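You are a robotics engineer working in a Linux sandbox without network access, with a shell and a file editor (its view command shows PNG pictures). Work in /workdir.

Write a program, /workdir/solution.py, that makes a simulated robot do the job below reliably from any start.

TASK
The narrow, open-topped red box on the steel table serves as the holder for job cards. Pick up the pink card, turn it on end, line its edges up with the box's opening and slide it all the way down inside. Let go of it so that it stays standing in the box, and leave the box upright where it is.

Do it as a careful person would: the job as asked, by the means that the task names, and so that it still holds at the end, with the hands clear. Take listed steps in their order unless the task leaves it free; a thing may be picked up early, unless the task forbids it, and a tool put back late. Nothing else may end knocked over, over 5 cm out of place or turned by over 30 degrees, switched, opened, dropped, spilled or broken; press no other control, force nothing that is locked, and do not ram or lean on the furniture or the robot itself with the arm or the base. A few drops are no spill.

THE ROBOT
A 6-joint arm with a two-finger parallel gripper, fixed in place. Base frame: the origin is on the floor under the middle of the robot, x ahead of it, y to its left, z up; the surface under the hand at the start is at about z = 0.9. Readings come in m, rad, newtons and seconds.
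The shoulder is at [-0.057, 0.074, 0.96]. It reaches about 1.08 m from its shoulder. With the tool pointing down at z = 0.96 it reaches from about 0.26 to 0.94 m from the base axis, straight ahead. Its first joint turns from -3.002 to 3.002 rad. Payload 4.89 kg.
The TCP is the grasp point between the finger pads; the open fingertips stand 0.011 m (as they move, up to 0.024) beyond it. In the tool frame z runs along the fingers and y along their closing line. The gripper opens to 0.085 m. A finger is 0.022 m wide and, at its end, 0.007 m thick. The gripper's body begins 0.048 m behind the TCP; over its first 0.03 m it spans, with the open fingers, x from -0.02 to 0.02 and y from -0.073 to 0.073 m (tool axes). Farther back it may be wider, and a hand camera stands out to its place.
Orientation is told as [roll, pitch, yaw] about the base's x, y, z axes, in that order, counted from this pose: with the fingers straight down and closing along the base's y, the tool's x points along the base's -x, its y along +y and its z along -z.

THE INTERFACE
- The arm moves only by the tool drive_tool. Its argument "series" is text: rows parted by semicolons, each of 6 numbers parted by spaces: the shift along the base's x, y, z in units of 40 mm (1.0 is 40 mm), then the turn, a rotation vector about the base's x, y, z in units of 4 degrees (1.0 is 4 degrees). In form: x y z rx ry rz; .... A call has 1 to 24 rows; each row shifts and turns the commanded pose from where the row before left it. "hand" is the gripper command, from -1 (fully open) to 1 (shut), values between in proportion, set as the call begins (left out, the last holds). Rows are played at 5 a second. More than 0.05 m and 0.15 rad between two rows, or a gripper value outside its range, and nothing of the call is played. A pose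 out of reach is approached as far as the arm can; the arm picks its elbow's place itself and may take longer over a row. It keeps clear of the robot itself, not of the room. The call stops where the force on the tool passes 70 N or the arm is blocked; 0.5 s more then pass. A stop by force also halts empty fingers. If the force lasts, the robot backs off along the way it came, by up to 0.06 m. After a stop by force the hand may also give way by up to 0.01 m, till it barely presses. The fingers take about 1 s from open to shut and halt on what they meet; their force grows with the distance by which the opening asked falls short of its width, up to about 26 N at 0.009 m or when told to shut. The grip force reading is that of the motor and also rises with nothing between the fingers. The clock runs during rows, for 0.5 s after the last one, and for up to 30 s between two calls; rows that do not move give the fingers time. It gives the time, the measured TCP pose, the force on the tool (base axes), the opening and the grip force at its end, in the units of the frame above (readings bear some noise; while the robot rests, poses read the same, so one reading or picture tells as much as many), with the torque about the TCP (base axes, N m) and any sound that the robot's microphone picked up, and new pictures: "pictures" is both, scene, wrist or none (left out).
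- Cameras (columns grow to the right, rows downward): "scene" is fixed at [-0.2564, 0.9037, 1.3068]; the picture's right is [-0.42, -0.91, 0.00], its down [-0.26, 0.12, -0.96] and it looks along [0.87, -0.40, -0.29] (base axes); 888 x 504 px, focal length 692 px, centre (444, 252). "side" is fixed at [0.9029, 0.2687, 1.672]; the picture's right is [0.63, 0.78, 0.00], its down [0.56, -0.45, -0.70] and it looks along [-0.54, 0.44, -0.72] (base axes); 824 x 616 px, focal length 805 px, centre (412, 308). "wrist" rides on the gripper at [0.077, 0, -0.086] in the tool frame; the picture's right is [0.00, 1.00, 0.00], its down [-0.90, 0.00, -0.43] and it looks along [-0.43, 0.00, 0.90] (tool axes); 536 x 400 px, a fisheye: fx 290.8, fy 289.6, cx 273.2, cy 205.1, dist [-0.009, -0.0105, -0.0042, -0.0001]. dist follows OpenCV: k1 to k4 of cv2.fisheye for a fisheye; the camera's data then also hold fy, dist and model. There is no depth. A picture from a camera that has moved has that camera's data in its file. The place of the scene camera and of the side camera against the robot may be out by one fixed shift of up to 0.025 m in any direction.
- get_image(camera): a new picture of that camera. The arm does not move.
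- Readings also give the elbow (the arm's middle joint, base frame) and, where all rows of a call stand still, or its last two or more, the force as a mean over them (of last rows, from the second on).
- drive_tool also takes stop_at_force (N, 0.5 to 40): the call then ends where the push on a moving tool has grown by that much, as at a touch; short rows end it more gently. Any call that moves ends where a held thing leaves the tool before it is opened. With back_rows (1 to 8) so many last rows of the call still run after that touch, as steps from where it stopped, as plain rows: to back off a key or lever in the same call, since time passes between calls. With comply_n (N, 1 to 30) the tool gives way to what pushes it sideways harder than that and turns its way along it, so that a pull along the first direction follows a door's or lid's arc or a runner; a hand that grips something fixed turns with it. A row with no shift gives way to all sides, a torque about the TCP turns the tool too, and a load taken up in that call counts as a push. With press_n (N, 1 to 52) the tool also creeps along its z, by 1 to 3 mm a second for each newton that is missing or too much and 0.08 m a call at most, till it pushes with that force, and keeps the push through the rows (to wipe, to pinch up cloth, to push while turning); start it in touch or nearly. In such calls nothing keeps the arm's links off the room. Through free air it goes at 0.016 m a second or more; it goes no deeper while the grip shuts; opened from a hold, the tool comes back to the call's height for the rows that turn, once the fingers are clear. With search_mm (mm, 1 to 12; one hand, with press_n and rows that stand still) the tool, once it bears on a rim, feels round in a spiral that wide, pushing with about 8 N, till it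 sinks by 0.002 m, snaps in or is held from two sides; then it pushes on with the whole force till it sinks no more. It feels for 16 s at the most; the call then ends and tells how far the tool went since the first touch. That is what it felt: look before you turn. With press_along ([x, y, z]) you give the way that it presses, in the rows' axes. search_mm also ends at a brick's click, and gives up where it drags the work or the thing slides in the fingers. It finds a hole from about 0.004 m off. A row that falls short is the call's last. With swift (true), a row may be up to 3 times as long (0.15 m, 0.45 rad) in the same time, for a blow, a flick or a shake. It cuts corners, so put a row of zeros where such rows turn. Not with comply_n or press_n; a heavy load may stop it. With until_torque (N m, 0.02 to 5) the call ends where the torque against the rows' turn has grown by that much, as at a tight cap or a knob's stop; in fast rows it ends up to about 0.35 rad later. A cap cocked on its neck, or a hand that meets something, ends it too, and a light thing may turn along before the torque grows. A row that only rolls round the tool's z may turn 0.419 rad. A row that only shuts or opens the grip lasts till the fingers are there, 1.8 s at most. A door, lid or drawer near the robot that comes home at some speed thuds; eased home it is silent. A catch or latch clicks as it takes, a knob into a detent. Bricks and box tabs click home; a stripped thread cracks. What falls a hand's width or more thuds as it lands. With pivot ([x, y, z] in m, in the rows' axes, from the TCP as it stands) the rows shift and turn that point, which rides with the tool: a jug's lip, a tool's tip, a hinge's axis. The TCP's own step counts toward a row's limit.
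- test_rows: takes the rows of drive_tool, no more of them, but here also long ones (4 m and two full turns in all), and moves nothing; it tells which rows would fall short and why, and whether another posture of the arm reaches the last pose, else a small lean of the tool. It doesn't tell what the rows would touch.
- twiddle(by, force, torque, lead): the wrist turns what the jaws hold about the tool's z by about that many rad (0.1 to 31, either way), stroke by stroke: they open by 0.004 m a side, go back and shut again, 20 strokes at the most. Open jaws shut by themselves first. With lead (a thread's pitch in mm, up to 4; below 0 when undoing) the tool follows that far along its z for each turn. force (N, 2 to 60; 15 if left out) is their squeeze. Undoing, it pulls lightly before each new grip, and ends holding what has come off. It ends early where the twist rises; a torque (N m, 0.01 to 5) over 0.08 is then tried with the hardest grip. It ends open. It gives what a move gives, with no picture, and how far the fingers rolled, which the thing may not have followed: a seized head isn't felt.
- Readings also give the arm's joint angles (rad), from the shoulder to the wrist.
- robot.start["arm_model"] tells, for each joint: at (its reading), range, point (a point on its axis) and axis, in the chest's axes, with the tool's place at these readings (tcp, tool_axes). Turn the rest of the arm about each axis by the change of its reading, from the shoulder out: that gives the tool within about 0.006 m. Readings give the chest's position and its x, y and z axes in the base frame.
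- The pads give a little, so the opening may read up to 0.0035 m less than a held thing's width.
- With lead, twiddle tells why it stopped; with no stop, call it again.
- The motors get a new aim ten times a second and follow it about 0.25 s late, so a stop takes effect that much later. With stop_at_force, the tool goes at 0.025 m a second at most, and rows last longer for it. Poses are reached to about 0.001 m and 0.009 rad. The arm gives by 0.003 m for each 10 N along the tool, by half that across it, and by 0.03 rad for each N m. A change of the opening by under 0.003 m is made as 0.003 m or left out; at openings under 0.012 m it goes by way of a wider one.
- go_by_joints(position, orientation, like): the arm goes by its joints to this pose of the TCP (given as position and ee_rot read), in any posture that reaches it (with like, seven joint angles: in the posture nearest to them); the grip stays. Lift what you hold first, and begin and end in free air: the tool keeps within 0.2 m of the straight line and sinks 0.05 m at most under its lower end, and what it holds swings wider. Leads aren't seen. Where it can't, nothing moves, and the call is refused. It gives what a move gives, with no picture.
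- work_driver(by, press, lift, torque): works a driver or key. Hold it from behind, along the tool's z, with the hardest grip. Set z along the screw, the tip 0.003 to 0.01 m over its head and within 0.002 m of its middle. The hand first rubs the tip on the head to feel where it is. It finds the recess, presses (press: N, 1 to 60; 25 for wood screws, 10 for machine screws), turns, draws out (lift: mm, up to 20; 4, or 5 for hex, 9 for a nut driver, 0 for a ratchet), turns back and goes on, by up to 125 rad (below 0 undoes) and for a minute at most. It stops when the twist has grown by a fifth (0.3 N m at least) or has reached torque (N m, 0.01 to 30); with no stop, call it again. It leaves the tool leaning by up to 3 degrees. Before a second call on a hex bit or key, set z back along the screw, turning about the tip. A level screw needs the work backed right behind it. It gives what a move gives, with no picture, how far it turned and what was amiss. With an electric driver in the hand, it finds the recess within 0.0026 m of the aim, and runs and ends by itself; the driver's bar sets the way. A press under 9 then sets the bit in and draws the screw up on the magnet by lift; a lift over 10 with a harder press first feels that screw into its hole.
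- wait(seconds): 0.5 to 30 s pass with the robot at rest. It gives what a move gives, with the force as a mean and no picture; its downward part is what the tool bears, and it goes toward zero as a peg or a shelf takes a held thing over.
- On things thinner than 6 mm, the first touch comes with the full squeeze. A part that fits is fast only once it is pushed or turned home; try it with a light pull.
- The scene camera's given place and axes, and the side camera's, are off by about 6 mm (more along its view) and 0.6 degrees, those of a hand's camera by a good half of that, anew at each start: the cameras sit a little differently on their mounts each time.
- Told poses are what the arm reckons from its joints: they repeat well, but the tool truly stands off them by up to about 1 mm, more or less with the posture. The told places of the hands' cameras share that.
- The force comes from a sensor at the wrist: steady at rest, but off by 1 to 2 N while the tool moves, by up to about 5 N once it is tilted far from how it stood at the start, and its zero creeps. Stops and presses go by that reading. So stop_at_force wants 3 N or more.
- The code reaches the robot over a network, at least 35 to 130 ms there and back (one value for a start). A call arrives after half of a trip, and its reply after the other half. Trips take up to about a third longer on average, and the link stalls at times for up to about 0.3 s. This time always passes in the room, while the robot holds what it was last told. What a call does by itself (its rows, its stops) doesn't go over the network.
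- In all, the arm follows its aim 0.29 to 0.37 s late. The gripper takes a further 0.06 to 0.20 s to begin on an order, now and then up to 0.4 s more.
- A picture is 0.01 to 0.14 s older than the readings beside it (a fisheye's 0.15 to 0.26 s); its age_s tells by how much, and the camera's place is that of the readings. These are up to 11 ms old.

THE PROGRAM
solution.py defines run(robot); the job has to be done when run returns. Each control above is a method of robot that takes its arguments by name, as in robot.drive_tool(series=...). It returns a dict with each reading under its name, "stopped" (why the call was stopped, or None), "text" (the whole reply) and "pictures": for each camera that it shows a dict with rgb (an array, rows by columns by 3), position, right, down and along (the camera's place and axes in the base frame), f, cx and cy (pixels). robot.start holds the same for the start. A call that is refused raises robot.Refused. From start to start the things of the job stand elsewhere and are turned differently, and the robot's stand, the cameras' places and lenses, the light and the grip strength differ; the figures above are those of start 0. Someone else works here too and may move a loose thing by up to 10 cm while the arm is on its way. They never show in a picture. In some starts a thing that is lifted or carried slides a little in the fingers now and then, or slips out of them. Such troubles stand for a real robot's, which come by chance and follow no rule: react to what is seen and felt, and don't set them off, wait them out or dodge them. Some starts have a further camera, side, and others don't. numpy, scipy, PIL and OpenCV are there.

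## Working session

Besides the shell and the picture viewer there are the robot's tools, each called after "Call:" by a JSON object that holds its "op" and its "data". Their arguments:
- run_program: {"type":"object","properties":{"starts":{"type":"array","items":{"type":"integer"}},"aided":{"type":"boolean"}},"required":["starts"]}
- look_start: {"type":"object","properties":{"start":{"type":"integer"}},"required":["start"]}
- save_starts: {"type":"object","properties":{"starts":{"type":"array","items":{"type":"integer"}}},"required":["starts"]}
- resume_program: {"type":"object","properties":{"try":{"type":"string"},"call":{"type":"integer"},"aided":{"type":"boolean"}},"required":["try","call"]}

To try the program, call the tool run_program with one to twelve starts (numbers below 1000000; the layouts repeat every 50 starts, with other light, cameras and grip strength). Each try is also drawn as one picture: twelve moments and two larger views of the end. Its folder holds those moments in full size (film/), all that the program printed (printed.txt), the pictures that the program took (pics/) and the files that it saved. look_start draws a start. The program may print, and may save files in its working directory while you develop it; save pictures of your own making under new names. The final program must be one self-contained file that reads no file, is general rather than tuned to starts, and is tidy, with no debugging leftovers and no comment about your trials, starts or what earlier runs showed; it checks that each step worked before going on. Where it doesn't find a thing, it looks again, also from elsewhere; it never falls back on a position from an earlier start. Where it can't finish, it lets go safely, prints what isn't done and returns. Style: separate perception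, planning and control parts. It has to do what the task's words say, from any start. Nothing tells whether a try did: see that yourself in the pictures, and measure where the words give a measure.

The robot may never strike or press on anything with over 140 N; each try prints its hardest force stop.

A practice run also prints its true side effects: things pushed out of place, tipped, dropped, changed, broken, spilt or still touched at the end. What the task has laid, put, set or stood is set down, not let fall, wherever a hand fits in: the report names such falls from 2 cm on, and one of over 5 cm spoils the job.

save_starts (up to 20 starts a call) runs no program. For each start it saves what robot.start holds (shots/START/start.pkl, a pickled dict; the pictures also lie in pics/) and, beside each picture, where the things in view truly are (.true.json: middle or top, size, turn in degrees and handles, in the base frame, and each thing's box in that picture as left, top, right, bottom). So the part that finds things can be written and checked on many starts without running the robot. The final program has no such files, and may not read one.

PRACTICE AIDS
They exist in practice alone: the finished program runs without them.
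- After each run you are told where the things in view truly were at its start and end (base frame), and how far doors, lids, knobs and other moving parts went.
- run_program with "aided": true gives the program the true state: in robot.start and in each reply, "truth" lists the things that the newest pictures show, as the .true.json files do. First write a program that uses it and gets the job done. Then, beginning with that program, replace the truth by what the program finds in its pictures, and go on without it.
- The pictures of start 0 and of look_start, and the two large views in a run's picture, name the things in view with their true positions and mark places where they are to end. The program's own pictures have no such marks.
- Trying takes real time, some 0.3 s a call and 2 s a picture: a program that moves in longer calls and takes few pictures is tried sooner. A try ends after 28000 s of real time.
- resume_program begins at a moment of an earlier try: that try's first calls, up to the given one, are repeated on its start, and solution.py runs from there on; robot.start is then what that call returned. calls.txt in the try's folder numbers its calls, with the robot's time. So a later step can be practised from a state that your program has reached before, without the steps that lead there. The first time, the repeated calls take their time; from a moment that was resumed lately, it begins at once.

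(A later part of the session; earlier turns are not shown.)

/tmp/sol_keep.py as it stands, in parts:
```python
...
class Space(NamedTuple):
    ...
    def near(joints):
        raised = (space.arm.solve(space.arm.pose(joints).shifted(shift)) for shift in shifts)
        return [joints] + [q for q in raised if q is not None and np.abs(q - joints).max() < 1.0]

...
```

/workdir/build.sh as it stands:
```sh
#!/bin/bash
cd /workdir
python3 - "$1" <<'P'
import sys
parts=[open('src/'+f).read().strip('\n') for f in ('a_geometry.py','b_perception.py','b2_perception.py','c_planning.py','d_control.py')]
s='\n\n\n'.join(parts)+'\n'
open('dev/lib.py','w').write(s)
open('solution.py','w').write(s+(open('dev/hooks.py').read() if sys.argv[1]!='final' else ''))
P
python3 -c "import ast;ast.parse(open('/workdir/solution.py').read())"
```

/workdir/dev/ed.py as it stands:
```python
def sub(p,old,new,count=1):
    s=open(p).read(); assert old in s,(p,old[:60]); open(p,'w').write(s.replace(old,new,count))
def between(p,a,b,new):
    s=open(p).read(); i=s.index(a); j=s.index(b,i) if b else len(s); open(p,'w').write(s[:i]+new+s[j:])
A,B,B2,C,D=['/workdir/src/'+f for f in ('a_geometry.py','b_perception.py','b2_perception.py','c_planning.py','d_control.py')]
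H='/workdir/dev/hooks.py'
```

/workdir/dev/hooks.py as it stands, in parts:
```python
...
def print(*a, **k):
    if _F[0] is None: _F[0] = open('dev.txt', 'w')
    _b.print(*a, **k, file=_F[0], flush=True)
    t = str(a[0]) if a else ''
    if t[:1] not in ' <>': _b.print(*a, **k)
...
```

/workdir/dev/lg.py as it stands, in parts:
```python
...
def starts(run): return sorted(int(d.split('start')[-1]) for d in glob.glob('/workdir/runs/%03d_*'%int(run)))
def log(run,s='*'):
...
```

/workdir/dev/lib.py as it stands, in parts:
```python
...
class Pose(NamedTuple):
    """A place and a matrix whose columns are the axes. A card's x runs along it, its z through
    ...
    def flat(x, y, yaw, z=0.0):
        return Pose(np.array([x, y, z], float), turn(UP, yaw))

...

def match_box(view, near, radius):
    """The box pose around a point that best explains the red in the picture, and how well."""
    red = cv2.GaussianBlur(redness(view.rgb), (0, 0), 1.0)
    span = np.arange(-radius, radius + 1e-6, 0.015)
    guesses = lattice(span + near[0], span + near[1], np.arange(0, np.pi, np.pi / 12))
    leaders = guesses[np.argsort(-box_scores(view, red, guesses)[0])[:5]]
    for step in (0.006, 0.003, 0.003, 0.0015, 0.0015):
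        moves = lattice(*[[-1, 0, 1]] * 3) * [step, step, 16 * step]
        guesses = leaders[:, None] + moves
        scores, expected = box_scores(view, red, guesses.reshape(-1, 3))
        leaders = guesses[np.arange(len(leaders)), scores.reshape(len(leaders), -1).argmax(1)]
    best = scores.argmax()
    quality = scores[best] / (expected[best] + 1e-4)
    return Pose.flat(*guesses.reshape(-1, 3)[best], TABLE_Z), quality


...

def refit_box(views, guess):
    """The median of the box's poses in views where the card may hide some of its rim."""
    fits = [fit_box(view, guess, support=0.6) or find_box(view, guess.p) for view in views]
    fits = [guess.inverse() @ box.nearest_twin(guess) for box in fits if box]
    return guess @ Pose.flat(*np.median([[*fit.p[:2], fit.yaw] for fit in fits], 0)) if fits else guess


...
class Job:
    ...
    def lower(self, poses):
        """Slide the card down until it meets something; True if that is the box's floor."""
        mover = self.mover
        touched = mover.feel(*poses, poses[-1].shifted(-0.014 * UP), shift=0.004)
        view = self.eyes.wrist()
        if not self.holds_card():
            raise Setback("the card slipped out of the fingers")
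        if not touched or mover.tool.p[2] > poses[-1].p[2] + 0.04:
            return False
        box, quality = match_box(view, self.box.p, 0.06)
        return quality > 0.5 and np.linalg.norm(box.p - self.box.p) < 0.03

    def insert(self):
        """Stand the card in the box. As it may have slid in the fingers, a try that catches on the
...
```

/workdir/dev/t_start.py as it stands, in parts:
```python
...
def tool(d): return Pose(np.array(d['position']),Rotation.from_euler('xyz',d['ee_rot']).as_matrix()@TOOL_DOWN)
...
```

```bash
cd /workdir && python - <<'E'
import sys; sys.path.insert(0,'dev')
from ed import *
sub(B,"def match_box(view, near, radius):","def match_box(view, near, radius, angles=np.arange(0, np.pi, np.pi / 12)):")
sub(B,"span + near[1], np.arange(0, np.pi, np.pi / 12))","span + near[1], angles)")
sub(B,'''def refit_box(''','''def box_is_at(view, box):
    """Whether the box's red walls show about where they should; this works from very close, too."""
    return match_box(view, box.p, 0.0, [box.yaw])[1] > 0.6


def refit_box(''')
sub(D,'''        if not touched or mover.tool.p[2] > poses[-1].p[2] + 0.04:
            return False
        box, quality = match_box(view, self.box.p, 0.06)
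        return quality > 0.5 and np.linalg.norm(box.p - self.box.p) < 0.03
''','''        return touched and mover.tool.p[2] < poses[-1].p[2] + 0.04 and box_is_at(view, self.box)
''')
E
./build.sh dev; cat > /tmp/t5.py <<'E'
import sys; sys.path.insert(0,'/workdir/dev')
from lg import *
rows=[]
for run in range(20,50):
  for s in starts(run):
    try: L,_=log(run,s)
    except Exception as ex: continue
    for e in L:
      if e['step'] and e['step'][-1]=='lower' and e['cam']=='wrist' and e['tool'].p[2]<1.058:
        v=e['view']; b=e['job']['box']
        Q=lambda b: match_box(v,b.p,0.0,[b.yaw])[1]
        off=[Q(b@Pose.flat(dx,dy,0)) for dx,dy in ((0,.06),(0,-.06),(.1,0),(-.1,0),(.05,.06),(-.05,-.06))]
        rows.append((Q(b),run,s,e['n'],round(e['tool'].p[2],3),np.round(off,2)))
rows.sort(key=lambda r:r[0]); print(len(rows), np.percentile([r[0] for r in rows],[1,5,25,50,75]), (np.array([r[-1] for r in rows])>0.6).mean(0))
for r in rows[:8]+rows[25::15]: print('%.2f'%r[0],*r[1:])
for r in sorted(rows,key=lambda r:-r[4])[:8]: print('%.2f'%r[0],*r[1:])
E
python /tmp/t5.py
```

```text
107 [0.9029 0.9886 1.0675 1.0961 1.1135] [0.0748 0.     0.3364 0.5607 0.2243 0.1869]
0.58 38 38 149 1.047 [ 0.   -0.99  0.68 -0.73 -0.1  -1.  ]
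0.90 36 116 81 1.016 [ 0.1   0.05  0.32  0.54 -0.08 -0.28]
0.92 36 116 112 1.011 [-0.16  0.49  0.75  0.69 -0.01  0.11]
0.98 29 119 100 1.017 [ 0.01  0.19 -0.07  0.54 -0.02  0.09]
0.99 33 51 10 1.014 [-0.29  0.21  0.    0.43 -0.69  0.06]
0.99 29 111 81 1.016 [ 0.04  0.01 -0.42  0.61 -0.46  0.08]
0.99 49 92 299 1.017 [ 0.45 -0.05  1.43  0.67  1.06  0.77]
0.99 44 237 201 1.026 [0.03 0.53 0.34 1.02 0.   0.66]
1.06 35 166 125 1.026 [0.06 0.44 0.41 0.97 0.05 0.61]
1.09 30 108 81 1.018 [-0.23  0.01 -0.42  0.68 -0.54  0.13]
1.10 44 210 89 1.016 [ 0.04  0.23  0.53 -0.54  0.51 -0.53]
1.10 43 85 150 1.029 [-0.25  0.28 -0.49  0.79 -0.45  0.47]
1.12 31 121 121 1.016 [-0.23  0.22 -0.59  0.82 -0.66  0.22]
1.15 30 104 115 1.017 [-0.48  0.32 -0.67  0.8  -0.62  0.31]
1.12 38 38 138 1.048 [ 0.35  0.11  0.58 -0.8   0.25 -0.7 ]
0.58 38 38 149 1.047 [ 0.   -0.99  0.68 -0.73 -0.1  -1.  ]
1.03 38 38 128 1.042 [ 0.99  0.06  0.76 -0.71  0.22 -0.86]
1.07 38 38 302 1.03 [-0.02  0.    1.   -0.63  0.61 -0.74]
1.06 31 127 106 1.029 [-0.5   0.02 -0.5   1.04 -0.58  0.16]
1.10 35 156 208 1.029 [ 0.06  0.04 -0.3   1.01 -0.54  0.51]
1.10 43 85 150 1.029 [-0.25  0.28 -0.49  0.79 -0.45  0.47]
1.10 21 69 88 1.027 [-0.    0.08 -0.52  0.95 -0.52  0.27]
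```

```bash
cd /workdir && python - <<'E'
import sys; sys.path.insert(0,'dev')
from ed import *
sub(B,"[box.yaw])[1] > 0.6","[box.yaw])[1] > 0.5")
E
./build.sh dev; df -h /workdir | tail -1
```

```text
/dev/vda        252G  4.7G   77G   6% /
```

Call:
{"op": "run_program", "data": {"starts": [92,300,301,302,303,304,305,306,307,308,309,310], "aided": true}}

```text
start 92: the program ran to its end; ended at 213 s after 136 calls; force stops 0; side effects: none; picture: runs/050_start92/film.png
truly, at the start (base frame, m): job card middle [0.435, 0.478, 0.901], turned 138.0 degrees; tea box top [0.79, 0.76, 0.903], turned -177.0 degrees
truly, at the end (base frame, m): job card middle [0.794, 0.736, 0.965], turned -87.0 degrees; tea box top [0.79, 0.76, 0.903], turned -177.0 degrees; tea box middle [0.79, 0.76, 0.939], turned -177.0 degrees; type plate middle [0.721, 0.48, 0.902], turned 0.0 degrees; fixture power switch middle [0.995, 0.7, 1.024], turned to 0.0 degrees (shut 0.0, open 90.0); fixture test button middle [0.995, 0.85, 1.02], slid to -0.0 (shut 0.0, open 0.005); arbor press lever middle [1.046, 0.472, 1.265], turned to -0.0 degrees (shut 0.0, open 85.0); front toggle clamp middle [1.122, 0.752, 0.979], turned to -0.0 degrees (shut 0.0, open 80.0); arbor press ram middle [1.11, 0.42, 1.128], slid to -0.0 (shut 0.0, open 0.042)
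truly, parts that move: fixture power switch turns from 0 (shut) to 90 (open) degrees: 0 at the start, 0 to 0 on the way, 0 at the end; arbor press lever turns from 0 (shut) to 85 (open) degrees: -0 at the start, -0 to -0 on the way, -0 at the end; fixture test button slides from 0 (shut) to 5 (open) mm: -0 at the start, -0 to -0 on the way, -0 at the end; arbor press ram slides from 0 (shut) to 42 (open) mm: -0 at the start, -0 to -0 on the way, -0 at the end; front toggle clamp turns from 0 (shut) to 80 (open) degrees: -0 at the start, -0 to -0 on the way, -0 at the end; caliper slide slides from 0 (shut) to 140 (open) mm: 0 at the start, 0 to 0 on the way, 0 at the end; side toggle clamp turns from 0 (shut) to 80 (open) degrees: -0 at the start, -0 to -0 on the way, -0 at the end
Done: the card stands in the box.
END tilt 79 [0.903, 1.028]

start 300: the program ran to its end; ended at 607 s after 365 calls; force stops 0; side effects: none; picture: runs/050_start300/film.png
truly, at the start (base frame, m): job card middle [0.431, 0.558, 0.901], turned 107.0 degrees; tea box top [0.676, 0.827, 0.903], turned 62.0 degrees; type plate middle [0.728, 0.38, 0.902], turned 0.0 degrees; steel setting plate middle [0.645, -0.023, 0.909], turned -4.0 degrees
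truly, at the end (base frame, m): job card middle [0.655, 0.839, 0.966], turned 151.0 degrees; tea box top [0.676, 0.827, 0.903], turned 62.0 degrees; tea box middle [0.676, 0.827, 0.939], turned 62.0 degrees; type plate middle [0.728, 0.38, 0.902], turned 0.0 degrees; fixture test button middle [0.995, 0.75, 1.02], slid to -0.0 (shut 0.0, open 0.005); fixture power switch middle [0.995, 0.6, 1.024], turned to 0.0 degrees (shut 0.0, open 90.0)
truly, parts that move: fixture power switch turns from 0 (shut) to 90 (open) degrees: 0 at the start, 0 to 0 on the way, 0 at the end; fixture test button slides from 0 (shut) to 5 (open) mm: -0 at the start, -0 to -0 on the way, -0 at the end; front toggle clamp turns from 0 (shut) to 80 (open) degrees: -0 at the start, -0 to -0 on the way, -0 at the end
Setback: a move was stopped (stopped in row 12: the held thing left the tool; the commanded pose is now the measured one).
Setback: a move was stopped (stopped in row 24: the held thing left the tool; the commanded pose is now the measured one).
Setback: a move was stopped (stopped in row 1: the held thing left the tool; the commanded pose is now the measured one).
Setback: a move was stopped (stopped in row 22: the held thing left the tool; the commanded pose is now the measured one).
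Done: the card stands in the box.
END tilt 99 [0.903, 1.029]

start 301: the program ran to its end; ended at 404 s after 257 calls; force stops 0; side effects: none; picture: runs/050_start301/film.png
truly, at the start (base frame, m): job card middle [0.299, 0.314, 0.901], turned -72.0 degrees; tea box top [0.53, 0.412, 0.903], turned 86.0 degrees
truly, at the end (base frame, m): job card middle [0.506, 0.41, 0.966], turned 175.0 degrees; tea box top [0.531, 0.412, 0.903], turned 85.0 degrees; tea box middle [0.531, 0.412, 0.939], turned 85.0 degrees; type plate middle [0.6, 0.237, 0.902], turned 0.0 degrees
Setback: a move was stopped (stopped in row 7: the held thing left the tool; the commanded pose is now the measured one).
Setback: a move was stopped (stopped in row 22: the held thing left the tool; the commanded pose is now the measured one).
Done: the card stands in the box.
END tilt 99 [0.903, 1.029]

start 302: the program ran to its end; ended at 152 s after 95 calls; force stops 0; side effects: none; picture: runs/050_start302/film.png
truly, at the start (base frame, m): job card middle [0.417, 0.57, 0.901], turned -99.0 degrees; tea box top [0.541, 0.905, 0.903], turned 20.0 degrees; type plate middle [0.53, 0.48, 0.902], turned 0.0 degrees
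truly, at the end (base frame, m): job card middle [0.55, 0.883, 0.966], turned -70.0 degrees; tea box top [0.541, 0.905, 0.903], turned 20.0 degrees; tea box middle [0.541, 0.905, 0.939], turned 20.0 degrees; type plate middle [0.53, 0.48, 0.902], turned 0.0 degrees
truly, parts that move: fixture power switch turns from 0 (shut) to 90 (open) degrees: 0 at the start, 0 to 0 on the way, 0 at the end; fixture test button slides from 0 (shut) to 5 (open) mm: -0 at the start, -0 to -0 on the way, -0 at the end
Done: the card stands in the box.
END tilt 81 [0.903, 1.029]

start 303: the program ran to its end; ended at 151 s after 90 calls; force stops 0; side effects: none; picture: runs/050_start303/film.png
truly, at the start (base frame, m): job card middle [0.283, 0.598, 0.901], turned 121.0 degrees; tea box top [0.71, 0.724, 0.903], turned -141.0 degrees; type plate middle [0.6, 0.529, 0.902], turned 0.0 degrees; steel setting plate middle [0.517, 0.127, 0.909], turned -4.0 degrees
truly, at the end (base frame, m): job card middle [0.726, 0.705, 0.966], turned -51.0 degrees; tea box top [0.71, 0.724, 0.903], turned -141.0 degrees; tea box middle [0.71, 0.724, 0.939], turned -141.0 degrees; type plate middle [0.6, 0.529, 0.902], turned 0.0 degrees
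truly, parts that move: fixture power switch turns from 0 (shut) to 90 (open) degrees: 0 at the start, 0 to 0 on the way, 0 at the end; fixture test button slides from 0 (shut) to 5 (open) mm: -0 at the start, -0 to -0 on the way, -0 at the end; arbor press lever turns from 0 (shut) to 85 (open) degrees: -0 at the start, -0 to -0 on the way, -0 at the end; arbor press ram slides from 0 (shut) to 42 (open) mm: -0 at the start, -0 to -0 on the way, -0 at the end; front toggle clamp turns from 0 (shut) to 80 (open) degrees: -0 at the start, -0 to -0 on the way, -0 at the end
Done: the card stands in the box.
END tilt 82 [0.903, 1.029]

start 304: the program ran to its end; ended at 155 s after 99 calls; force stops 0; side effects: none; picture: runs/050_start304/film.png
truly, at the start (base frame, m): job card middle [0.479, 0.494, 0.901], turned -166.0 degrees
truly, at the end (base frame, m): job card middle [0.711, 0.544, 0.966], turned 80.0 degrees; tea box middle [0.706, 0.519, 0.939], turned -10.0 degrees; type plate middle [0.6, 0.394, 0.902], turned 0.0 degrees; fixture power switch middle [0.995, 0.65, 1.024], turned to 0.0 degrees (shut 0.0, open 90.0)
truly, parts that move: arbor press lever turns from 0 (shut) to 85 (open) degrees: -0 at the start, -0 to -0 on the way, -0 at the end; arbor press ram slides from 0 (shut) to 42 (open) mm: -0 at the start, -0 to -0 on the way, -0 at the end; fixture power switch turns from 0 (shut) to 90 (open) degrees: 0 at the start, 0 to 0 on the way, 0 at the end; fixture test button slides from 0 (shut) to 5 (open) mm: -0 at the start, -0 to -0 on the way, -0 at the end; front toggle clamp turns from 0 (shut) to 80 (open) degrees: -0 at the start, -0 to -0 on the way, -0 at the end
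Done: the card stands in the box.
END tilt 96 [0.903, 1.029]

start 305: the program ran to its end; ended at 452 s after 295 calls; force stops 0; side effects: none; picture: runs/050_start305/film.png
truly, at the start (base frame, m): job card middle [0.493, 0.241, 0.901], turned 144.0 degrees; tea box top [0.342, 0.514, 0.903], turned 8.0 degrees; type plate middle [0.6, 0.346, 0.902], turned 0.0 degrees; steel setting plate middle [0.517, -0.057, 0.909], turned -4.0 degrees; tea box middle [0.342, 0.514, 0.939], turned 8.0 degrees; vernier caliper middle [0.603, -0.076, 0.92], turned 29.0 degrees; caliper slide middle [0.501, -0.123, 0.923], slid to 0.0 (shut 0.0, open 0.14)
truly, at the end (base frame, m): job card middle [0.337, 0.538, 0.966], turned -82.0 degrees; tea box top [0.342, 0.514, 0.903], turned 8.0 degrees; tea box middle [0.342, 0.514, 0.939], turned 8.0 degrees; type plate middle [0.6, 0.346, 0.902], turned 0.0 degrees
truly, parts that move: caliper slide slides from 0 (shut) to 140 (open) mm: 0 at the start, 0 to 0 on the way, 0 at the end
Setback: a move was stopped (stopped in row 20: the held thing left the tool; the commanded pose is now the measured one).
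Setback: a move was stopped (stopped in row 11: the held thing left the tool; the commanded pose is now the measured one).
Setback: a move was stopped (stopped in row 13: the held thing left the tool; the commanded pose is now the measured one).
Done: the card stands in the box.
END tilt 84 [0.903, 1.029]

start 306: the program ran to its end; ended at 186 s after 114 calls; force stops 0; side effects: none; picture: runs/050_start306/film.png
truly, at the start (base frame, m): job card middle [0.669, 0.093, 0.901], turned 126.0 degrees; tea box top [0.58, 0.614, 0.903], turned -167.0 degrees; steel setting plate middle [0.617, -0.18, 0.909], turned -4.0 degrees; vernier caliper middle [0.703, -0.199, 0.92], turned 29.0 degrees; caliper slide middle [0.601, -0.246, 0.923], slid to 0.0 (shut 0.0, open 0.14); type plate middle [0.7, 0.223, 0.902], turned 0.0 degrees
truly, at the end (base frame, m): job card middle [0.575, 0.638, 0.966], turned 103.0 degrees; tea box top [0.58, 0.614, 0.903], turned -167.0 degrees; tea box middle [0.58, 0.614, 0.939], turned -167.0 degrees
truly, parts that move: caliper slide slides from 0 (shut) to 140 (open) mm: 0 at the start, 0 to 0 on the way, 0 at the end
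Done: the card stands in the box.
END tilt 98 [0.903, 1.029]

start 307: the program ran to its end; ended at 168 s after 109 calls; force stops 0; side effects: none; picture: runs/050_start307/film.png
truly, at the start (base frame, m): job card middle [0.593, 0.369, 0.901], turned 21.0 degrees; tea box top [0.745, 0.527, 0.903], turned -20.0 degrees; steel setting plate middle [0.517, -0.131, 0.909], turned -4.0 degrees; vernier caliper middle [0.603, -0.15, 0.92], turned 29.0 degrees; type plate middle [0.6, 0.272, 0.902], turned 0.0 degrees; caliper slide middle [0.501, -0.197, 0.923], slid to 0.0 (shut 0.0, open 0.14)
truly, at the end (base frame, m): job card middle [0.735, 0.505, 0.966], turned 70.0 degrees; tea box top [0.745, 0.527, 0.903], turned -20.0 degrees; tea box middle [0.745, 0.527, 0.939], turned -20.0 degrees; type plate middle [0.6, 0.272, 0.902], turned 0.0 degrees; fixture power switch middle [0.995, 0.65, 1.024], turned to 0.0 degrees (shut 0.0, open 90.0)
truly, parts that move: caliper slide slides from 0 (shut) to 140 (open) mm: 0 at the start, 0 to 0 on the way, 0 at the end; arbor press lever turns from 0 (shut) to 85 (open) degrees: -0 at the start, -0 to -0 on the way, -0 at the end; fixture power switch turns from 0 (shut) to 90 (open) degrees: 0 at the start, 0 to 0 on the way, 0 at the end; arbor press ram slides from 0 (shut) to 42 (open) mm: -0 at the start, -0 to -0 on the way, -0 at the end; fixture test button slides from 0 (shut) to 5 (open) mm: -0 at the start, -0 to -0 on the way, -0 at the end; front toggle clamp turns from 0 (shut) to 80 (open) degrees: -0 at the start, -0 to -0 on the way, -0 at the end
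Done: the card stands in the box.
END tilt 81 [0.903, 1.028]

start 308: the program ran to its end; ended at 232 s after 143 calls; force stops 0; side effects: none; picture: runs/050_start308/film.png
truly, at the start (base frame, m): job card middle [0.342, 0.367, 0.901], turned 120.0 degrees; tea box top [0.619, 0.521, 0.903], turned -165.0 degrees; steel setting plate middle [0.567, -0.068, 0.909], turned -4.0 degrees; vernier caliper middle [0.653, -0.087, 0.92], turned 29.0 degrees; caliper slide middle [0.551, -0.134, 0.923], slid to 0.0 (shut 0.0, open 0.14); type plate middle [0.65, 0.335, 0.902], turned 0.0 degrees
truly, at the end (base frame, m): job card middle [0.614, 0.545, 0.966], turned 105.0 degrees; tea box top [0.619, 0.521, 0.903], turned -165.0 degrees; tea box middle [0.619, 0.521, 0.939], turned -165.0 degrees; type plate middle [0.65, 0.335, 0.902], turned 0.0 degrees
truly, parts that move: caliper slide slides from 0 (shut) to 140 (open) mm: 0 at the start, 0 to 0 on the way, 0 at the end; arbor press lever turns from 0 (shut) to 85 (open) degrees: -0 at the start, -0 to -0 on the way, -0 at the end
Setback: the fingers didn't close on the card.
Done: the card stands in the box.
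END tilt 98 [0.903, 1.029]

start 309: the program ran to its end; ended at 142 s after 89 calls; force stops 0; side effects: none; picture: runs/050_start309/film.png
truly, at the start (base frame, m): job card middle [0.393, 0.548, 0.901], turned -17.0 degrees; type plate middle [0.65, 0.519, 0.902], turned 0.0 degrees; steel setting plate middle [0.567, 0.117, 0.909], turned -4.0 degrees; vernier caliper middle [0.653, 0.098, 0.92], turned 29.0 degrees; caliper slide middle [0.551, 0.051, 0.923], slid to 0.0 (shut 0.0, open 0.14); tea box middle [0.405, 0.78, 0.939], turned 95.0 degrees
truly, at the end (base frame, m): job card middle [0.381, 0.775, 0.966], turned 4.0 degrees; tea box top [0.405, 0.78, 0.903], turned 94.0 degrees; tea box middle [0.405, 0.78, 0.939], turned 94.0 degrees; type plate middle [0.65, 0.519, 0.902], turned 0.0 degrees
truly, parts that move: caliper slide slides from 0 (shut) to 140 (open) mm: 0 at the start, 0 to 0 on the way, 0 at the end
Done: the card stands in the box.
END tilt 98 [0.903, 1.029]

start 310: the program ran to its end; ended at 207 s after 124 calls; force stops 0; side effects: none; picture: runs/050_start310/film.png
truly, at the start (base frame, m): job card middle [0.598, -0.216, 0.901], turned 118.0 degrees; tea box top [0.786, 0.29, 0.903], turned 119.0 degrees
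truly, at the end (base frame, m): job card middle [0.765, 0.277, 0.966], turned -151.0 degrees; tea box top [0.786, 0.29, 0.903], turned 119.0 degrees; tea box middle [0.786, 0.29, 0.939], turned 119.0 degrees
truly, parts that move: caliper slide slides from 0 (shut) to 140 (open) mm: 0 at the start, 0 to 0 on the way, 0 at the end; fixture test button slides from 0 (shut) to 5 (open) mm: -0 at the start, -0 to -0 on the way, -0 at the end; fixture power switch turns from 0 (shut) to 90 (open) degrees: 0 at the start, 0 to 0 on the way, 0 at the end
Done: the card stands in the box.
END tilt 97 [0.903, 1.029]
```

```bash
cd /workdir && grep -B16 "didn't close" runs/050_start308/dev.txt | grep -v '^<' | cut -c1-170; for s in 300 301 305; do echo == $s; grep -B2 -A2 "held thing left" runs/050_start$s/dev.txt | grep -E "INHAND|w 0.00[0-2]|tilt" | cut -c1-130 | grep -B1 -A1 "w 0.00"; done
```

```text
>>>> take_at_edge
    #60 t83.7 rows6 {'hand': 0.58} [0.3348, 0.4795, 1.0728] F [0.9, 0.3, -0.2] w 0.0185 0.0  
    #62 t89.5 rows24  [0.2174, 0.4328, 0.985] F [-1.4, -2.9, 0.3] w 0.0185 0.1  
    #63 t92.0 rows9  [0.1966, 0.4807, 0.9726] F [-3.2, -2.5, 0.6] w 0.0185 0.1  
    #64 t93.9 rows6  [0.1971, 0.4812, 0.9021] F [-3.5, -2.7, 1.2] w 0.0185 0.0  
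      TRUE job card [0.372 0.519 0.901] yaw -178.0 tilt 0 [0.9, 0.902] 
>>>>> grasp
    #65 t98.4 rows19 {'stop_at_force': 4.0} [0.2527, 0.4833, 0.9023] F [-4.3, -2.3, 1.0] w 0.0185 0.1  
    #66 t100.7 rows6 {'hand': 1.0} [0.2527, 0.4833, 0.9023] F [-4.0, -2.6, 0.8] w 0.0 15.5  
Setback: the fingers didn't close on the card.
== 300
      TRUE job card [0.247 0.542 0.901] yaw 18.0 tilt 0 [0.9, 0.903] 
    #95 t154.2 rows24  [0.4146, 0.5819, 1.0027] F [-3.1, 0.5, 0.8] w 0.0024 26.0  
      TRUE job card [0.443 0.541 0.992] yaw -55.0 tilt 90 [0.95, 1.034] INHAND [-0.5  1.   0.1] ext 0.085
--
      TRUE job card [0.249 0.548 0.901] yaw -162.0 tilt 180 [0.9, 0.902] 
    #219 t362.8 rows24  [0.4224, 0.5942, 1.0056] F [-3.4, 0.8, 0.9] w 0.0024 1.0  
      TRUE job card [0.436 0.552 0.936] yaw 126.0 tilt 71 [0.899, 0.972] INHAND [ -2.3 -57.4  12.5] ext 0.088
== 301
== 305
      TRUE job card [0.382 0.285 0.901] yaw 143.0 tilt 0 [0.9, 0.902] INHAND [  0.6 -88.3  -7.6] ext 0.077
    #151 t223.8 rows24  [0.3715, 0.3943, 1.0194] F [0.0, 0.6, -1.4] w 0.0024 28.1  
      TRUE job card [0.394 0.349 1.008] yaw 117.0 tilt 89 [0.965, 1.05] INHAND [0.3 0.3 0.2] ext 0.085
```

Call:
{"op": "run_program", "data": {"starts": [311,312,313,314,315,316,317,318,319,320,321,322], "aided": true}}

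```text
start 311: the program ran to its end; ended at 165 s after 105 calls; force stops 0; side effects: none; picture: runs/051_start311/film.png
truly, at the start (base frame, m): job card middle [0.345, 0.382, 0.901], turned -167.0 degrees; tea box top [0.41, 0.554, 0.903], turned 39.0 degrees; type plate middle [0.6, 0.39, 0.902], turned 0.0 degrees; tea box middle [0.41, 0.554, 0.939], turned 39.0 degrees; steel setting plate middle [0.517, -0.012, 0.909], turned -4.0 degrees
truly, at the end (base frame, m): job card middle [0.394, 0.574, 0.966], turned 129.0 degrees; tea box top [0.41, 0.554, 0.903], turned 39.0 degrees; tea box middle [0.41, 0.554, 0.939], turned 39.0 degrees; type plate middle [0.6, 0.39, 0.902], turned 0.0 degrees
truly, parts that move: caliper slide slides from 0 (shut) to 140 (open) mm: 0 at the start, 0 to 0 on the way, 0 at the end
Done: the card stands in the box.
END tilt 96 [0.903, 1.03]

start 312: the program ran to its end; ended at 260 s after 156 calls; force stops 0; side effects: none; picture: runs/051_start312/film.png
truly, at the start (base frame, m): job card middle [0.422, 0.256, 0.901], turned -12.0 degrees; tea box top [0.569, 0.711, 0.903], turned 51.0 degrees
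truly, at the end (base frame, m): job card middle [0.554, 0.731, 0.966], turned 140.0 degrees; tea box top [0.569, 0.711, 0.903], turned 51.0 degrees; tea box middle [0.569, 0.711, 0.939], turned 51.0 degrees; type plate middle [0.679, 0.43, 0.902], turned 0.0 degrees
truly, parts that move: caliper slide slides from 0 (shut) to 140 (open) mm: 0 at the start, 0 to 0 on the way, 0 at the end
Setback: a move was stopped (stopped in row 14: the held thing left the tool; the commanded pose is now the measured one).
Done: the card stands in the box.
END tilt 81 [0.903, 1.029]

start 313: the program ran to its end; ended at 178 s after 118 calls; force stops 0; side effects: none; picture: runs/051_start313/film.png
truly, at the start (base frame, m): job card middle [0.422, 0.444, 0.901], turned -153.0 degrees; tea box top [0.583, 0.724, 0.903], turned 55.0 degrees; type plate middle [0.6, 0.363, 0.902], turned 0.0 degrees
truly, at the end (base frame, m): job card middle [0.563, 0.739, 0.966], turned 145.0 degrees; tea box top [0.583, 0.724, 0.903], turned 55.0 degrees; tea box middle [0.583, 0.724, 0.939], turned 55.0 degrees; type plate middle [0.6, 0.363, 0.902], turned 0.0 degrees
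truly, parts that move: fixture power switch turns from 0 (shut) to 90 (open) degrees: 0 at the start, 0 to 0 on the way, 0 at the end; fixture test button slides from 0 (shut) to 5 (open) mm: -0 at the start, -0 to -0 on the way, -0 at the end
Done: the card stands in the box.
END tilt 97 [0.903, 1.029]

start 314: the program ran to its end; ended at 151 s after 92 calls; force stops 0; side effects: none; picture: runs/051_start314/film.png
truly, at the start (base frame, m): job card middle [0.317, 0.512, 0.901], turned -72.0 degrees; tea box top [0.403, 0.734, 0.903], turned -90.0 degrees; type plate middle [0.6, 0.37, 0.902], turned 0.0 degrees; tea box middle [0.403, 0.734, 0.939], turned -90.0 degrees
truly, at the end (base frame, m): job card middle [0.379, 0.737, 0.966], turned 0.0 degrees; tea box top [0.403, 0.734, 0.903], turned -90.0 degrees; tea box middle [0.403, 0.734, 0.939], turned -90.0 degrees; type plate middle [0.6, 0.37, 0.902], turned 0.0 degrees
Done: the card stands in the box.
END tilt 101 [0.903, 1.028]

start 315: the program ran to its end; ended at 153 s after 95 calls; force stops 0; side effects: none; picture: runs/051_start315/film.png
truly, at the start (base frame, m): job card middle [0.339, 0.311, 0.901], turned 75.0 degrees; tea box top [0.343, 0.703, 0.903], turned 38.0 degrees; steel setting plate middle [0.567, 0.044, 0.909], turned -4.0 degrees; vernier caliper middle [0.653, 0.025, 0.92], turned 29.0 degrees; caliper slide middle [0.551, -0.022, 0.923], slid to 0.0 (shut 0.0, open 0.14)
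truly, at the end (base frame, m): job card middle [0.326, 0.722, 0.966], turned -52.0 degrees; tea box top [0.343, 0.703, 0.903], turned 38.0 degrees; tea box middle [0.343, 0.703, 0.939], turned 38.0 degrees
truly, parts that move: caliper slide slides from 0 (shut) to 140 (open) mm: 0 at the start, 0 to 0 on the way, 0 at the end
Done: the card stands in the box.
END tilt 95 [0.903, 1.03]

start 316: the program ran to its end; ended at 145 s after 90 calls; force stops 0; side effects: none; picture: runs/051_start316/film.png
truly, at the start (base frame, m): job card middle [0.353, 0.543, 0.901], turned 0.0 degrees; tea box top [0.625, 0.709, 0.903], turned 92.0 degrees; steel setting plate middle [0.448, 0.027, 0.909], turned -4.0 degrees; vernier caliper middle [0.534, 0.008, 0.92], turned 29.0 degrees; type plate middle [0.531, 0.43, 0.902], turned 0.0 degrees; caliper slide middle [0.432, -0.039, 0.923], slid to 0.0 (shut 0.0, open 0.14)
truly, at the end (base frame, m): job card middle [0.601, 0.709, 0.966], turned 2.0 degrees; tea box top [0.625, 0.709, 0.903], turned 92.0 degrees; tea box middle [0.625, 0.709, 0.939], turned 92.0 degrees; type plate middle [0.531, 0.43, 0.902], turned 0.0 degrees; fixture power switch middle [0.995, 0.65, 1.024], turned to 0.0 degrees (shut 0.0, open 90.0)
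truly, parts that move: caliper slide slides from 0 (shut) to 140 (open) mm: 0 at the start, 0 to 0 on the way, 0 at the end; fixture power switch turns from 0 (shut) to 90 (open) degrees: 0 at the start, 0 to 0 on the way, 0 at the end; fixture test button slides from 0 (shut) to 5 (open) mm: -0 at the start, -0 to -0 on the way, -0 at the end; arbor press lever turns from 0 (shut) to 85 (open) degrees: -0 at the start, -0 to -0 on the way, -0 at the end
Done: the card stands in the box.
END tilt 99 [0.903, 1.029]

start 317: the program ran to its end; ended at 154 s after 98 calls; force stops 0; side effects: none; picture: runs/051_start317/film.png
truly, at the start (base frame, m): job card middle [0.435, 0.255, 0.901], turned 13.0 degrees; tea box top [0.38, 0.598, 0.903], turned -29.0 degrees; tea box middle [0.38, 0.598, 0.939], turned -29.0 degrees
truly, at the end (base frame, m): job card middle [0.367, 0.578, 0.965], turned 61.0 degrees; tea box top [0.38, 0.598, 0.903], turned -29.0 degrees; tea box middle [0.38, 0.598, 0.939], turned -29.0 degrees; type plate middle [0.6, 0.347, 0.902], turned 0.0 degrees
truly, parts that move: caliper slide slides from 0 (shut) to 140 (open) mm: 0 at the start, 0 to 0 on the way, 0 at the end
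Done: the card stands in the box.
END tilt 80 [0.903, 1.028]

start 318: the program ran to its end; ended at 146 s after 94 calls; force stops 0; side effects: none; picture: runs/051_start318/film.png
truly, at the start (base frame, m): job card middle [0.388, 0.443, 0.901], turned 115.0 degrees; tea box top [0.635, 0.878, 0.903], turned -91.0 degrees
truly, at the end (base frame, m): job card middle [0.612, 0.894, 0.966], turned -179.0 degrees; tea box top [0.635, 0.878, 0.903], turned -91.0 degrees; tea box middle [0.635, 0.878, 0.939], turned -91.0 degrees
truly, parts that move: fixture power switch turns from 0 (shut) to 90 (open) degrees: 0 at the start, 0 to 0 on the way, 0 at the end; fixture test button slides from 0 (shut) to 5 (open) mm: -0 at the start, -0 to -0 on the way, -0 at the end
Done: the card stands in the box.
END tilt 99 [0.903, 1.029]

start 319: the program ran to its end; ended at 154 s after 101 calls; force stops 0; side effects: none; picture: runs/051_start319/film.png
truly, at the start (base frame, m): job card middle [0.514, 0.458, 0.901], turned -172.0 degrees; tea box top [0.42, 0.907, 0.903], turned 142.0 degrees; vernier caliper middle [0.603, 0.11, 0.92], turned 29.0 degrees; steel setting plate middle [0.517, 0.129, 0.909], turned -4.0 degrees; caliper slide middle [0.501, 0.063, 0.923], slid to 0.0 (shut 0.0, open 0.14); type plate middle [0.6, 0.532, 0.902], turned 0.0 degrees
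truly, at the end (base frame, m): job card middle [0.409, 0.885, 0.966], turned -128.0 degrees; tea box top [0.42, 0.907, 0.903], turned 142.0 degrees; tea box middle [0.42, 0.907, 0.939], turned 142.0 degrees; type plate middle [0.6, 0.532, 0.902], turned 0.0 degrees
truly, parts that move: caliper slide slides from 0 (shut) to 140 (open) mm: 0 at the start, 0 to 0 on the way, 0 at the end
Done: the card stands in the box.
END tilt 100 [0.903, 1.028]

start 320: the program ran to its end; ended at 284 s after 186 calls; force stops 0; side effects: none; picture: runs/051_start320/film.png
truly, at the start (base frame, m): job card middle [0.515, 0.64, 0.901], turned 124.0 degrees
truly, at the end (base frame, m): job card middle [0.752, 0.595, 0.966], turned -132.0 degrees; tea box middle [0.768, 0.613, 0.939], turned -42.0 degrees; type plate middle [0.788, 0.43, 0.902], turned 0.0 degrees; fixture power switch middle [0.995, 0.65, 1.024], turned to 0.0 degrees (shut 0.0, open 90.0); arbor press lever middle [1.046, 0.422, 1.265], turned to -0.0 degrees (shut 0.0, open 85.0); fixture test button middle [0.995, 0.8, 1.02], slid to -0.0 (shut 0.0, open 0.005)
truly, parts that move: fixture power switch turns from 0 (shut) to 90 (open) degrees: 0 at the start, 0 to 0 on the way, 0 at the end; arbor press lever turns from 0 (shut) to 85 (open) degrees: -0 at the start, -0 to -0 on the way, -0 at the end; fixture test button slides from 0 (shut) to 5 (open) mm: -0 at the start, -0 to -0 on the way, -0 at the end; arbor press ram slides from 0 (shut) to 42 (open) mm: -0 at the start, -0 to -0 on the way, -0 at the end; front toggle clamp turns from 0 (shut) to 80 (open) degrees: -0 at the start, -0 to -0 on the way, -0 at the end
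Setback: a move was stopped (stopped in row 8: the held thing left the tool; the commanded pose is now the measured one).
Done: the card stands in the box.
END tilt 99 [0.903, 1.029]

start 321: the program ran to its end; ended at 139 s after 89 calls; force stops 0; side effects: none; picture: runs/051_start321/film.png
truly, at the start (base frame, m): job card middle [0.444, 0.564, 0.901], turned -120.0 degrees; tea box top [0.465, 0.788, 0.903], turned 56.0 degrees
truly, at the end (base frame, m): job card middle [0.453, 0.813, 0.966], turned 146.0 degrees; tea box top [0.465, 0.788, 0.903], turned 56.0 degrees; tea box middle [0.465, 0.788, 0.939], turned 56.0 degrees; type plate middle [0.65, 0.591, 0.902], turned 0.0 degrees
truly, parts that move: caliper slide slides from 0 (shut) to 140 (open) mm: 0 at the start, 0 to 0 on the way, 0 at the end
Done: the card stands in the box.
END tilt 98 [0.903, 1.029]

start 322: the program ran to its end; ended at 276 s after 180 calls; force stops 0; side effects: none; picture: runs/051_start322/film.png
truly, at the start (base frame, m): job card middle [0.46, 0.305, 0.901], turned 149.0 degrees; type plate middle [0.6, 0.252, 0.902], turned 0.0 degrees; tea box middle [0.695, 0.35, 0.939], turned -45.0 degrees
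truly, at the end (base frame, m): job card middle [0.681, 0.331, 0.966], turned 45.0 degrees; tea box top [0.695, 0.35, 0.903], turned -45.0 degrees; tea box middle [0.695, 0.35, 0.939], turned -45.0 degrees; type plate middle [0.6, 0.252, 0.902], turned 0.0 degrees
truly, parts that move: arbor press lever turns from 0 (shut) to 85 (open) degrees: -0 at the start, -0 to -0 on the way, -0 at the end; arbor press ram slides from 0 (shut) to 42 (open) mm: -0 at the start, -0 to -0 on the way, -0 at the end; fixture power switch turns from 0 (shut) to 90 (open) degrees: 0 at the start, 0 to 0 on the way, 0 at the end
Setback: a move was stopped (stopped in row 15: the held thing left the tool; the commanded pose is now the measured one).
Done: the card stands in the box.
END tilt 101 [0.903, 1.028]
```

Call:
{"op": "run_program", "data": {"starts": [323,324,325,326,327,328,329,330,331,332,333,334], "aided": true}}

```text
start 323: the program ran to its end; ended at 217 s after 140 calls; force stops 0; side effects: none; picture: runs/052_start323/film.png
truly, at the start (base frame, m): job card middle [0.632, 0.033, 0.901], turned -95.0 degrees; vernier caliper middle [0.496, -0.358, 0.92], turned -16.0 degrees; caliper slide middle [0.391, -0.318, 0.923], slid to 0.0 (shut 0.0, open 0.14); steel setting plate middle [0.448, -0.283, 0.909], turned -49.0 degrees
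truly, at the end (base frame, m): job card middle [0.823, 0.058, 0.966], turned 4.0 degrees; tea box top [0.847, 0.06, 0.903], turned -87.0 degrees; tea box middle [0.847, 0.06, 0.939], turned -87.0 degrees; type plate middle [0.791, -0.057, 0.902], turned -45.0 degrees; fixture power switch middle [1.163, -0.243, 1.024], turned to 0.0 degrees (shut 0.0, open 90.0)
truly, parts that move: caliper slide slides from 0 (shut) to 140 (open) mm: 0 at the start, 0 to 0 on the way, 0 at the end; fixture power switch turns from 0 (shut) to 90 (open) degrees: 0 at the start, 0 to 0 on the way, 0 at the end
Setback: the fingers didn't close on the card.
Done: the card stands in the box.
END tilt 80 [0.903, 1.028]

start 324: the program ran to its end; ended at 712 s after 424 calls; force stops 0; side effects: none; picture: runs/052_start324/film.png
truly, at the start (base frame, m): job card middle [0.433, -0.293, 0.901], turned -66.0 degrees; tea box top [0.843, 0.158, 0.903], turned -160.0 degrees; type plate middle [0.75, -0.208, 0.902], turned 0.0 degrees; steel setting plate middle [0.667, -0.611, 0.909], turned -4.0 degrees
truly, at the end (base frame, m): job card middle [0.836, 0.181, 0.966], turned -70.0 degrees; tea box top [0.843, 0.158, 0.903], turned -160.0 degrees; tea box middle [0.843, 0.158, 0.939], turned -160.0 degrees; fixture test button middle [1.145, 0.05, 1.02], slid to -0.0 (shut 0.0, open 0.005)
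truly, parts that move: caliper slide slides from 0 (shut) to 140 (open) mm: 0 at the start, 0 to 0 on the way, 0 at the end; fixture test button slides from 0 (shut) to 5 (open) mm: -0 at the start, -0 to -0 on the way, -0 at the end; fixture power switch turns from 0 (shut) to 90 (open) degrees: 0 at the start, 0 to 0 on the way, 0 at the end
Setback: a move was stopped (stopped in row 11: the held thing left the tool; the commanded pose is now the measured one).
Setback: a move was stopped (stopped in row 6: the held thing left the tool; the commanded pose is now the measured one).
Setback: a move was stopped (stopped in row 16: the held thing left the tool; the commanded pose is now the measured one).
Setback: a move was stopped (stopped in row 24: the held thing left the tool; the commanded pose is now the measured one).
Done: the card stands in the box.
END tilt 101 [0.903, 1.028]

start 325: the program ran to its end; ended at 231 s after 144 calls; force stops 0; side effects: none; picture: runs/052_start325/film.png
truly, at the start (base frame, m): job card middle [0.405, 0.37, 0.901], turned -128.0 degrees; tea box top [0.415, 0.686, 0.903], turned -159.0 degrees
truly, at the end (base frame, m): job card middle [0.41, 0.707, 0.966], turned 116.0 degrees; tea box top [0.416, 0.686, 0.903], turned -159.0 degrees; tea box middle [0.416, 0.686, 0.939], turned -159.0 degrees
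truly, parts that move: caliper slide slides from 0 (shut) to 140 (open) mm: 0 at the start, 0 to 0 on the way, 0 at the end
Setback: the fingers didn't close on the card.
Done: the card stands in the box.
END tilt 96 [0.903, 1.03]

start 326: the program ran to its end; ended at 157 s after 94 calls; force stops 0; side effects: none; picture: runs/052_start326/film.png
truly, at the start (base frame, m): job card middle [0.365, 0.627, 0.901], turned 73.0 degrees; tea box top [0.651, 0.63, 0.903], turned -141.0 degrees
truly, at the end (base frame, m): job card middle [0.639, 0.651, 0.966], turned -51.0 degrees; tea box top [0.651, 0.63, 0.903], turned -141.0 degrees; tea box middle [0.651, 0.63, 0.939], turned -141.0 degrees; type plate middle [0.679, 0.48, 0.902], turned 0.0 degrees
truly, parts that move: fixture power switch turns from 0 (shut) to 90 (open) degrees: 0 at the start, 0 to 0 on the way, 0 at the end; arbor press lever turns from 0 (shut) to 85 (open) degrees: -0 at the start, -0 to -0 on the way, -0 at the end
Done: the card stands in the box.
END tilt 100 [0.903, 1.028]

start 327: the program ran to its end; ended at 186 s after 120 calls; force stops 0; side effects: none; picture: runs/052_start327/film.png
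truly, at the start (base frame, m): job card middle [0.481, 0.303, 0.901], turned 62.0 degrees; tea box top [0.569, 0.642, 0.903], turned 24.0 degrees; steel setting plate middle [0.517, -0.134, 0.909], turned -4.0 degrees; vernier caliper middle [0.603, -0.153, 0.92], turned 29.0 degrees; caliper slide middle [0.501, -0.2, 0.923], slid to 0.0 (shut 0.0, open 0.14); type plate middle [0.6, 0.268, 0.902], turned 0.0 degrees
truly, at the end (base frame, m): job card middle [0.561, 0.665, 0.966], turned -66.0 degrees; tea box top [0.569, 0.642, 0.903], turned 24.0 degrees; tea box middle [0.569, 0.642, 0.939], turned 24.0 degrees; type plate middle [0.6, 0.268, 0.902], turned 0.0 degrees
truly, parts that move: caliper slide slides from 0 (shut) to 140 (open) mm: 0 at the start, 0 to 0 on the way, 0 at the end; fixture power switch turns from 0 (shut) to 90 (open) degrees: 0 at the start, 0 to 0 on the way, 0 at the end
Done: the card stands in the box.
END tilt 97 [0.903, 1.029]

start 328: the program ran to its end; ended at 155 s after 90 calls; force stops 0; side effects: none; picture: runs/052_start328/film.png
truly, at the start (base frame, m): job card middle [0.522, -0.076, 0.901], turned -26.0 degrees; tea box top [0.843, 0.175, 0.903], turned 15.0 degrees
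truly, at the end (base frame, m): job card middle [0.838, 0.199, 0.966], turned -75.0 degrees; tea box top [0.843, 0.175, 0.903], turned 15.0 degrees; tea box middle [0.843, 0.175, 0.939], turned 15.0 degrees; fixture test button middle [1.195, 0.1, 1.02], slid to -0.0 (shut 0.0, open 0.005)
truly, parts that move: fixture test button slides from 0 (shut) to 5 (open) mm: -0 at the start, -0 to -0 on the way, -0 at the end; fixture power switch turns from 0 (shut) to 90 (open) degrees: 0 at the start, 0 to 0 on the way, 0 at the end
Done: the card stands in the box.
END tilt 82 [0.903, 1.029]

start 329: the program ran to its end; ended at 153 s after 98 calls; force stops 0; side effects: none; picture: runs/052_start329/film.png
truly, at the start (base frame, m): job card middle [0.46, 0.439, 0.901], turned -178.0 degrees; tea box top [0.372, 0.631, 0.903], turned 139.0 degrees; steel setting plate middle [0.517, 0.018, 0.909], turned -4.0 degrees; vernier caliper middle [0.603, -0.001, 0.92], turned 29.0 degrees; caliper slide middle [0.501, -0.048, 0.923], slid to 0.0 (shut 0.0, open 0.14); type plate middle [0.6, 0.42, 0.902], turned 0.0 degrees
truly, at the end (base frame, m): job card middle [0.357, 0.612, 0.966], turned -131.0 degrees; tea box top [0.372, 0.631, 0.903], turned 139.0 degrees; tea box middle [0.372, 0.631, 0.939], turned 139.0 degrees; type plate middle [0.6, 0.42, 0.902], turned 0.0 degrees
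truly, parts that move: caliper slide slides from 0 (shut) to 140 (open) mm: 0 at the start, 0 to 0 on the way, 0 at the end
Done: the card stands in the box.
END tilt 82 [0.903, 1.029]

start 330: the program ran to its end; ended at 145 s after 97 calls; force stops 0; side effects: none; picture: runs/052_start330/film.png
truly, at the start (base frame, m): job card middle [0.45, 0.573, 0.901], turned -42.0 degrees; tea box top [0.589, 0.735, 0.903], turned -47.0 degrees; type plate middle [0.6, 0.554, 0.902], turned 0.0 degrees
truly, at the end (base frame, m): job card middle [0.569, 0.721, 0.966], turned 43.0 degrees; tea box top [0.589, 0.735, 0.903], turned -47.0 degrees; type plate middle [0.6, 0.554, 0.902], turned 0.0 degrees; tea box middle [0.589, 0.735, 0.939], turned -47.0 degrees; fixture power switch middle [0.995, 0.6, 1.024], turned to 0.0 degrees (shut 0.0, open 90.0)
truly, parts that move: fixture power switch turns from 0 (shut) to 90 (open) degrees: 0 at the start, 0 to 0 on the way, 0 at the end; fixture test button slides from 0 (shut) to 5 (open) mm: -0 at the start, -0 to -0 on the way, -0 at the end
Done: the card stands in the box.
END tilt 101 [0.903, 1.028]

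start 331: the program ran to its end; ended at 1071 s after 706 calls; force stops 0; side effects: none; picture: runs/052_start331/film.png
truly, at the start (base frame, m): job card middle [0.376, 0.425, 0.901], turned -18.0 degrees; tea box middle [0.307, 0.604, 0.939], turned 102.0 degrees; type plate middle [0.6, 0.48, 0.902], turned 0.0 degrees
truly, at the end (base frame, m): job card middle [0.283, 0.6, 0.966], turned 12.0 degrees; tea box middle [0.307, 0.604, 0.939], turned 102.0 degrees; type plate middle [0.6, 0.48, 0.902], turned 0.0 degrees
truly, parts that move: caliper slide slides from 0 (shut) to 140 (open) mm: 0 at the start, 0 to 0 on the way, 0 at the end; fixture power switch turns from 0 (shut) to 90 (open) degrees: 0 at the start, 0 to 0 on the way, 0 at the end
Setback: a move was stopped (stopped in row 14: the held thing left the tool; the commanded pose is now the measured one).
Setback: a move was stopped (stopped in row 7: the held thing left the tool; the commanded pose is now the measured one).
Setback: a move was stopped (stopped in row 9: the held thing left the tool; the commanded pose is now the measured one).
Setback: a move was stopped (stopped in row 9: the held thing left the tool; the commanded pose is now the measured one).
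Setback: a move was stopped (stopped in row 13: the held thing left the tool; the commanded pose is now the measured one).
Setback: a move was stopped (stopped in row 23: the held thing left the tool; the commanded pose is now the measured one).
Setback: a move was stopped (stopped in row 1: the held thing left the tool; the commanded pose is now the measured one).
Setback: a move was stopped (stopped in row 23: the held thing left the tool; the commanded pose is now the measured one).
Done: the card stands in the box.
END tilt 81 [0.903, 1.029]

start 332: the program ran to its end; ended at 269 s after 170 calls; force stops 0; side effects: none; picture: runs/052_start332/film.png
truly, at the start (base frame, m): job card middle [0.381, 0.48, 0.901], turned 131.0 degrees; tea box top [0.594, 0.712, 0.903], turned -116.0 degrees
truly, at the end (base frame, m): job card middle [0.574, 0.727, 0.966], turned 154.0 degrees; tea box top [0.594, 0.712, 0.903], turned -116.0 degrees; tea box middle [0.594, 0.712, 0.939], turned -116.0 degrees; type plate middle [0.718, 0.43, 0.902], turned 0.0 degrees
truly, parts that move: fixture power switch turns from 0 (shut) to 90 (open) degrees: 0 at the start, 0 to 0 on the way, 0 at the end; caliper slide slides from 0 (shut) to 140 (open) mm: 0 at the start, 0 to 0 on the way, 0 at the end
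Setback: a move was stopped (stopped in row 19: the held thing left the tool; the commanded pose is now the measured one).
Done: the card stands in the box.
END tilt 99 [0.903, 1.029]

start 333: the program ran to its end; ended at 171 s after 107 calls; force stops 0; side effects: none; picture: runs/052_start333/film.png
truly, at the start (base frame, m): job card middle [0.316, 0.372, 0.901], turned -28.0 degrees
truly, at the end (base frame, m): job card middle [0.639, 0.639, 0.966], turned 69.0 degrees; tea box top [0.646, 0.662, 0.903], turned 159.0 degrees; tea box middle [0.646, 0.662, 0.939], turned 159.0 degrees
truly, parts that move: fixture power switch turns from 0 (shut) to 90 (open) degrees: 0 at the start, 0 to 0 on the way, 0 at the end; fixture test button slides from 0 (shut) to 5 (open) mm: -0 at the start, -0 to -0 on the way, -0 at the end
Done: the card stands in the box.
END tilt 82 [0.903, 1.029]

start 334: the program ran to its end; ended at 251 s after 160 calls; force stops 0; side effects: none; picture: runs/052_start334/film.png
truly, at the start (base frame, m): job card middle [0.382, 0.244, 0.901], turned 152.0 degrees; tea box top [0.558, 0.743, 0.903], turned -87.0 degrees; steel setting plate middle [0.448, -0.023, 0.909], turned -4.0 degrees; type plate middle [0.531, 0.38, 0.902], turned 0.0 degrees; vernier caliper middle [0.534, -0.042, 0.92], turned 29.0 degrees; caliper slide middle [0.432, -0.089, 0.923], slid to 0.0 (shut 0.0, open 0.14)
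truly, at the end (base frame, m): job card middle [0.534, 0.746, 0.966], turned -177.0 degrees; tea box top [0.558, 0.743, 0.903], turned -87.0 degrees; tea box middle [0.558, 0.743, 0.939], turned -87.0 degrees; type plate middle [0.531, 0.38, 0.902], turned 0.0 degrees; fixture power switch middle [0.995, 0.6, 1.024], turned to 0.0 degrees (shut 0.0, open 90.0); fixture test button middle [0.995, 0.75, 1.02], slid to -0.0 (shut 0.0, open 0.005)
truly, parts that move: caliper slide slides from 0 (shut) to 140 (open) mm: 0 at the start, 0 to 0 on the way, 0 at the end; fixture power switch turns from 0 (shut) to 90 (open) degrees: 0 at the start, 0 to 0 on the way, 0 at the end; fixture test button slides from 0 (shut) to 5 (open) mm: -0 at the start, -0 to -0 on the way, -0 at the end
Setback: a move was stopped (stopped in row 4: the held thing left the tool; the commanded pose is now the measured one).
Done: the card stands in the box.
END tilt 100 [0.903, 1.029]
```

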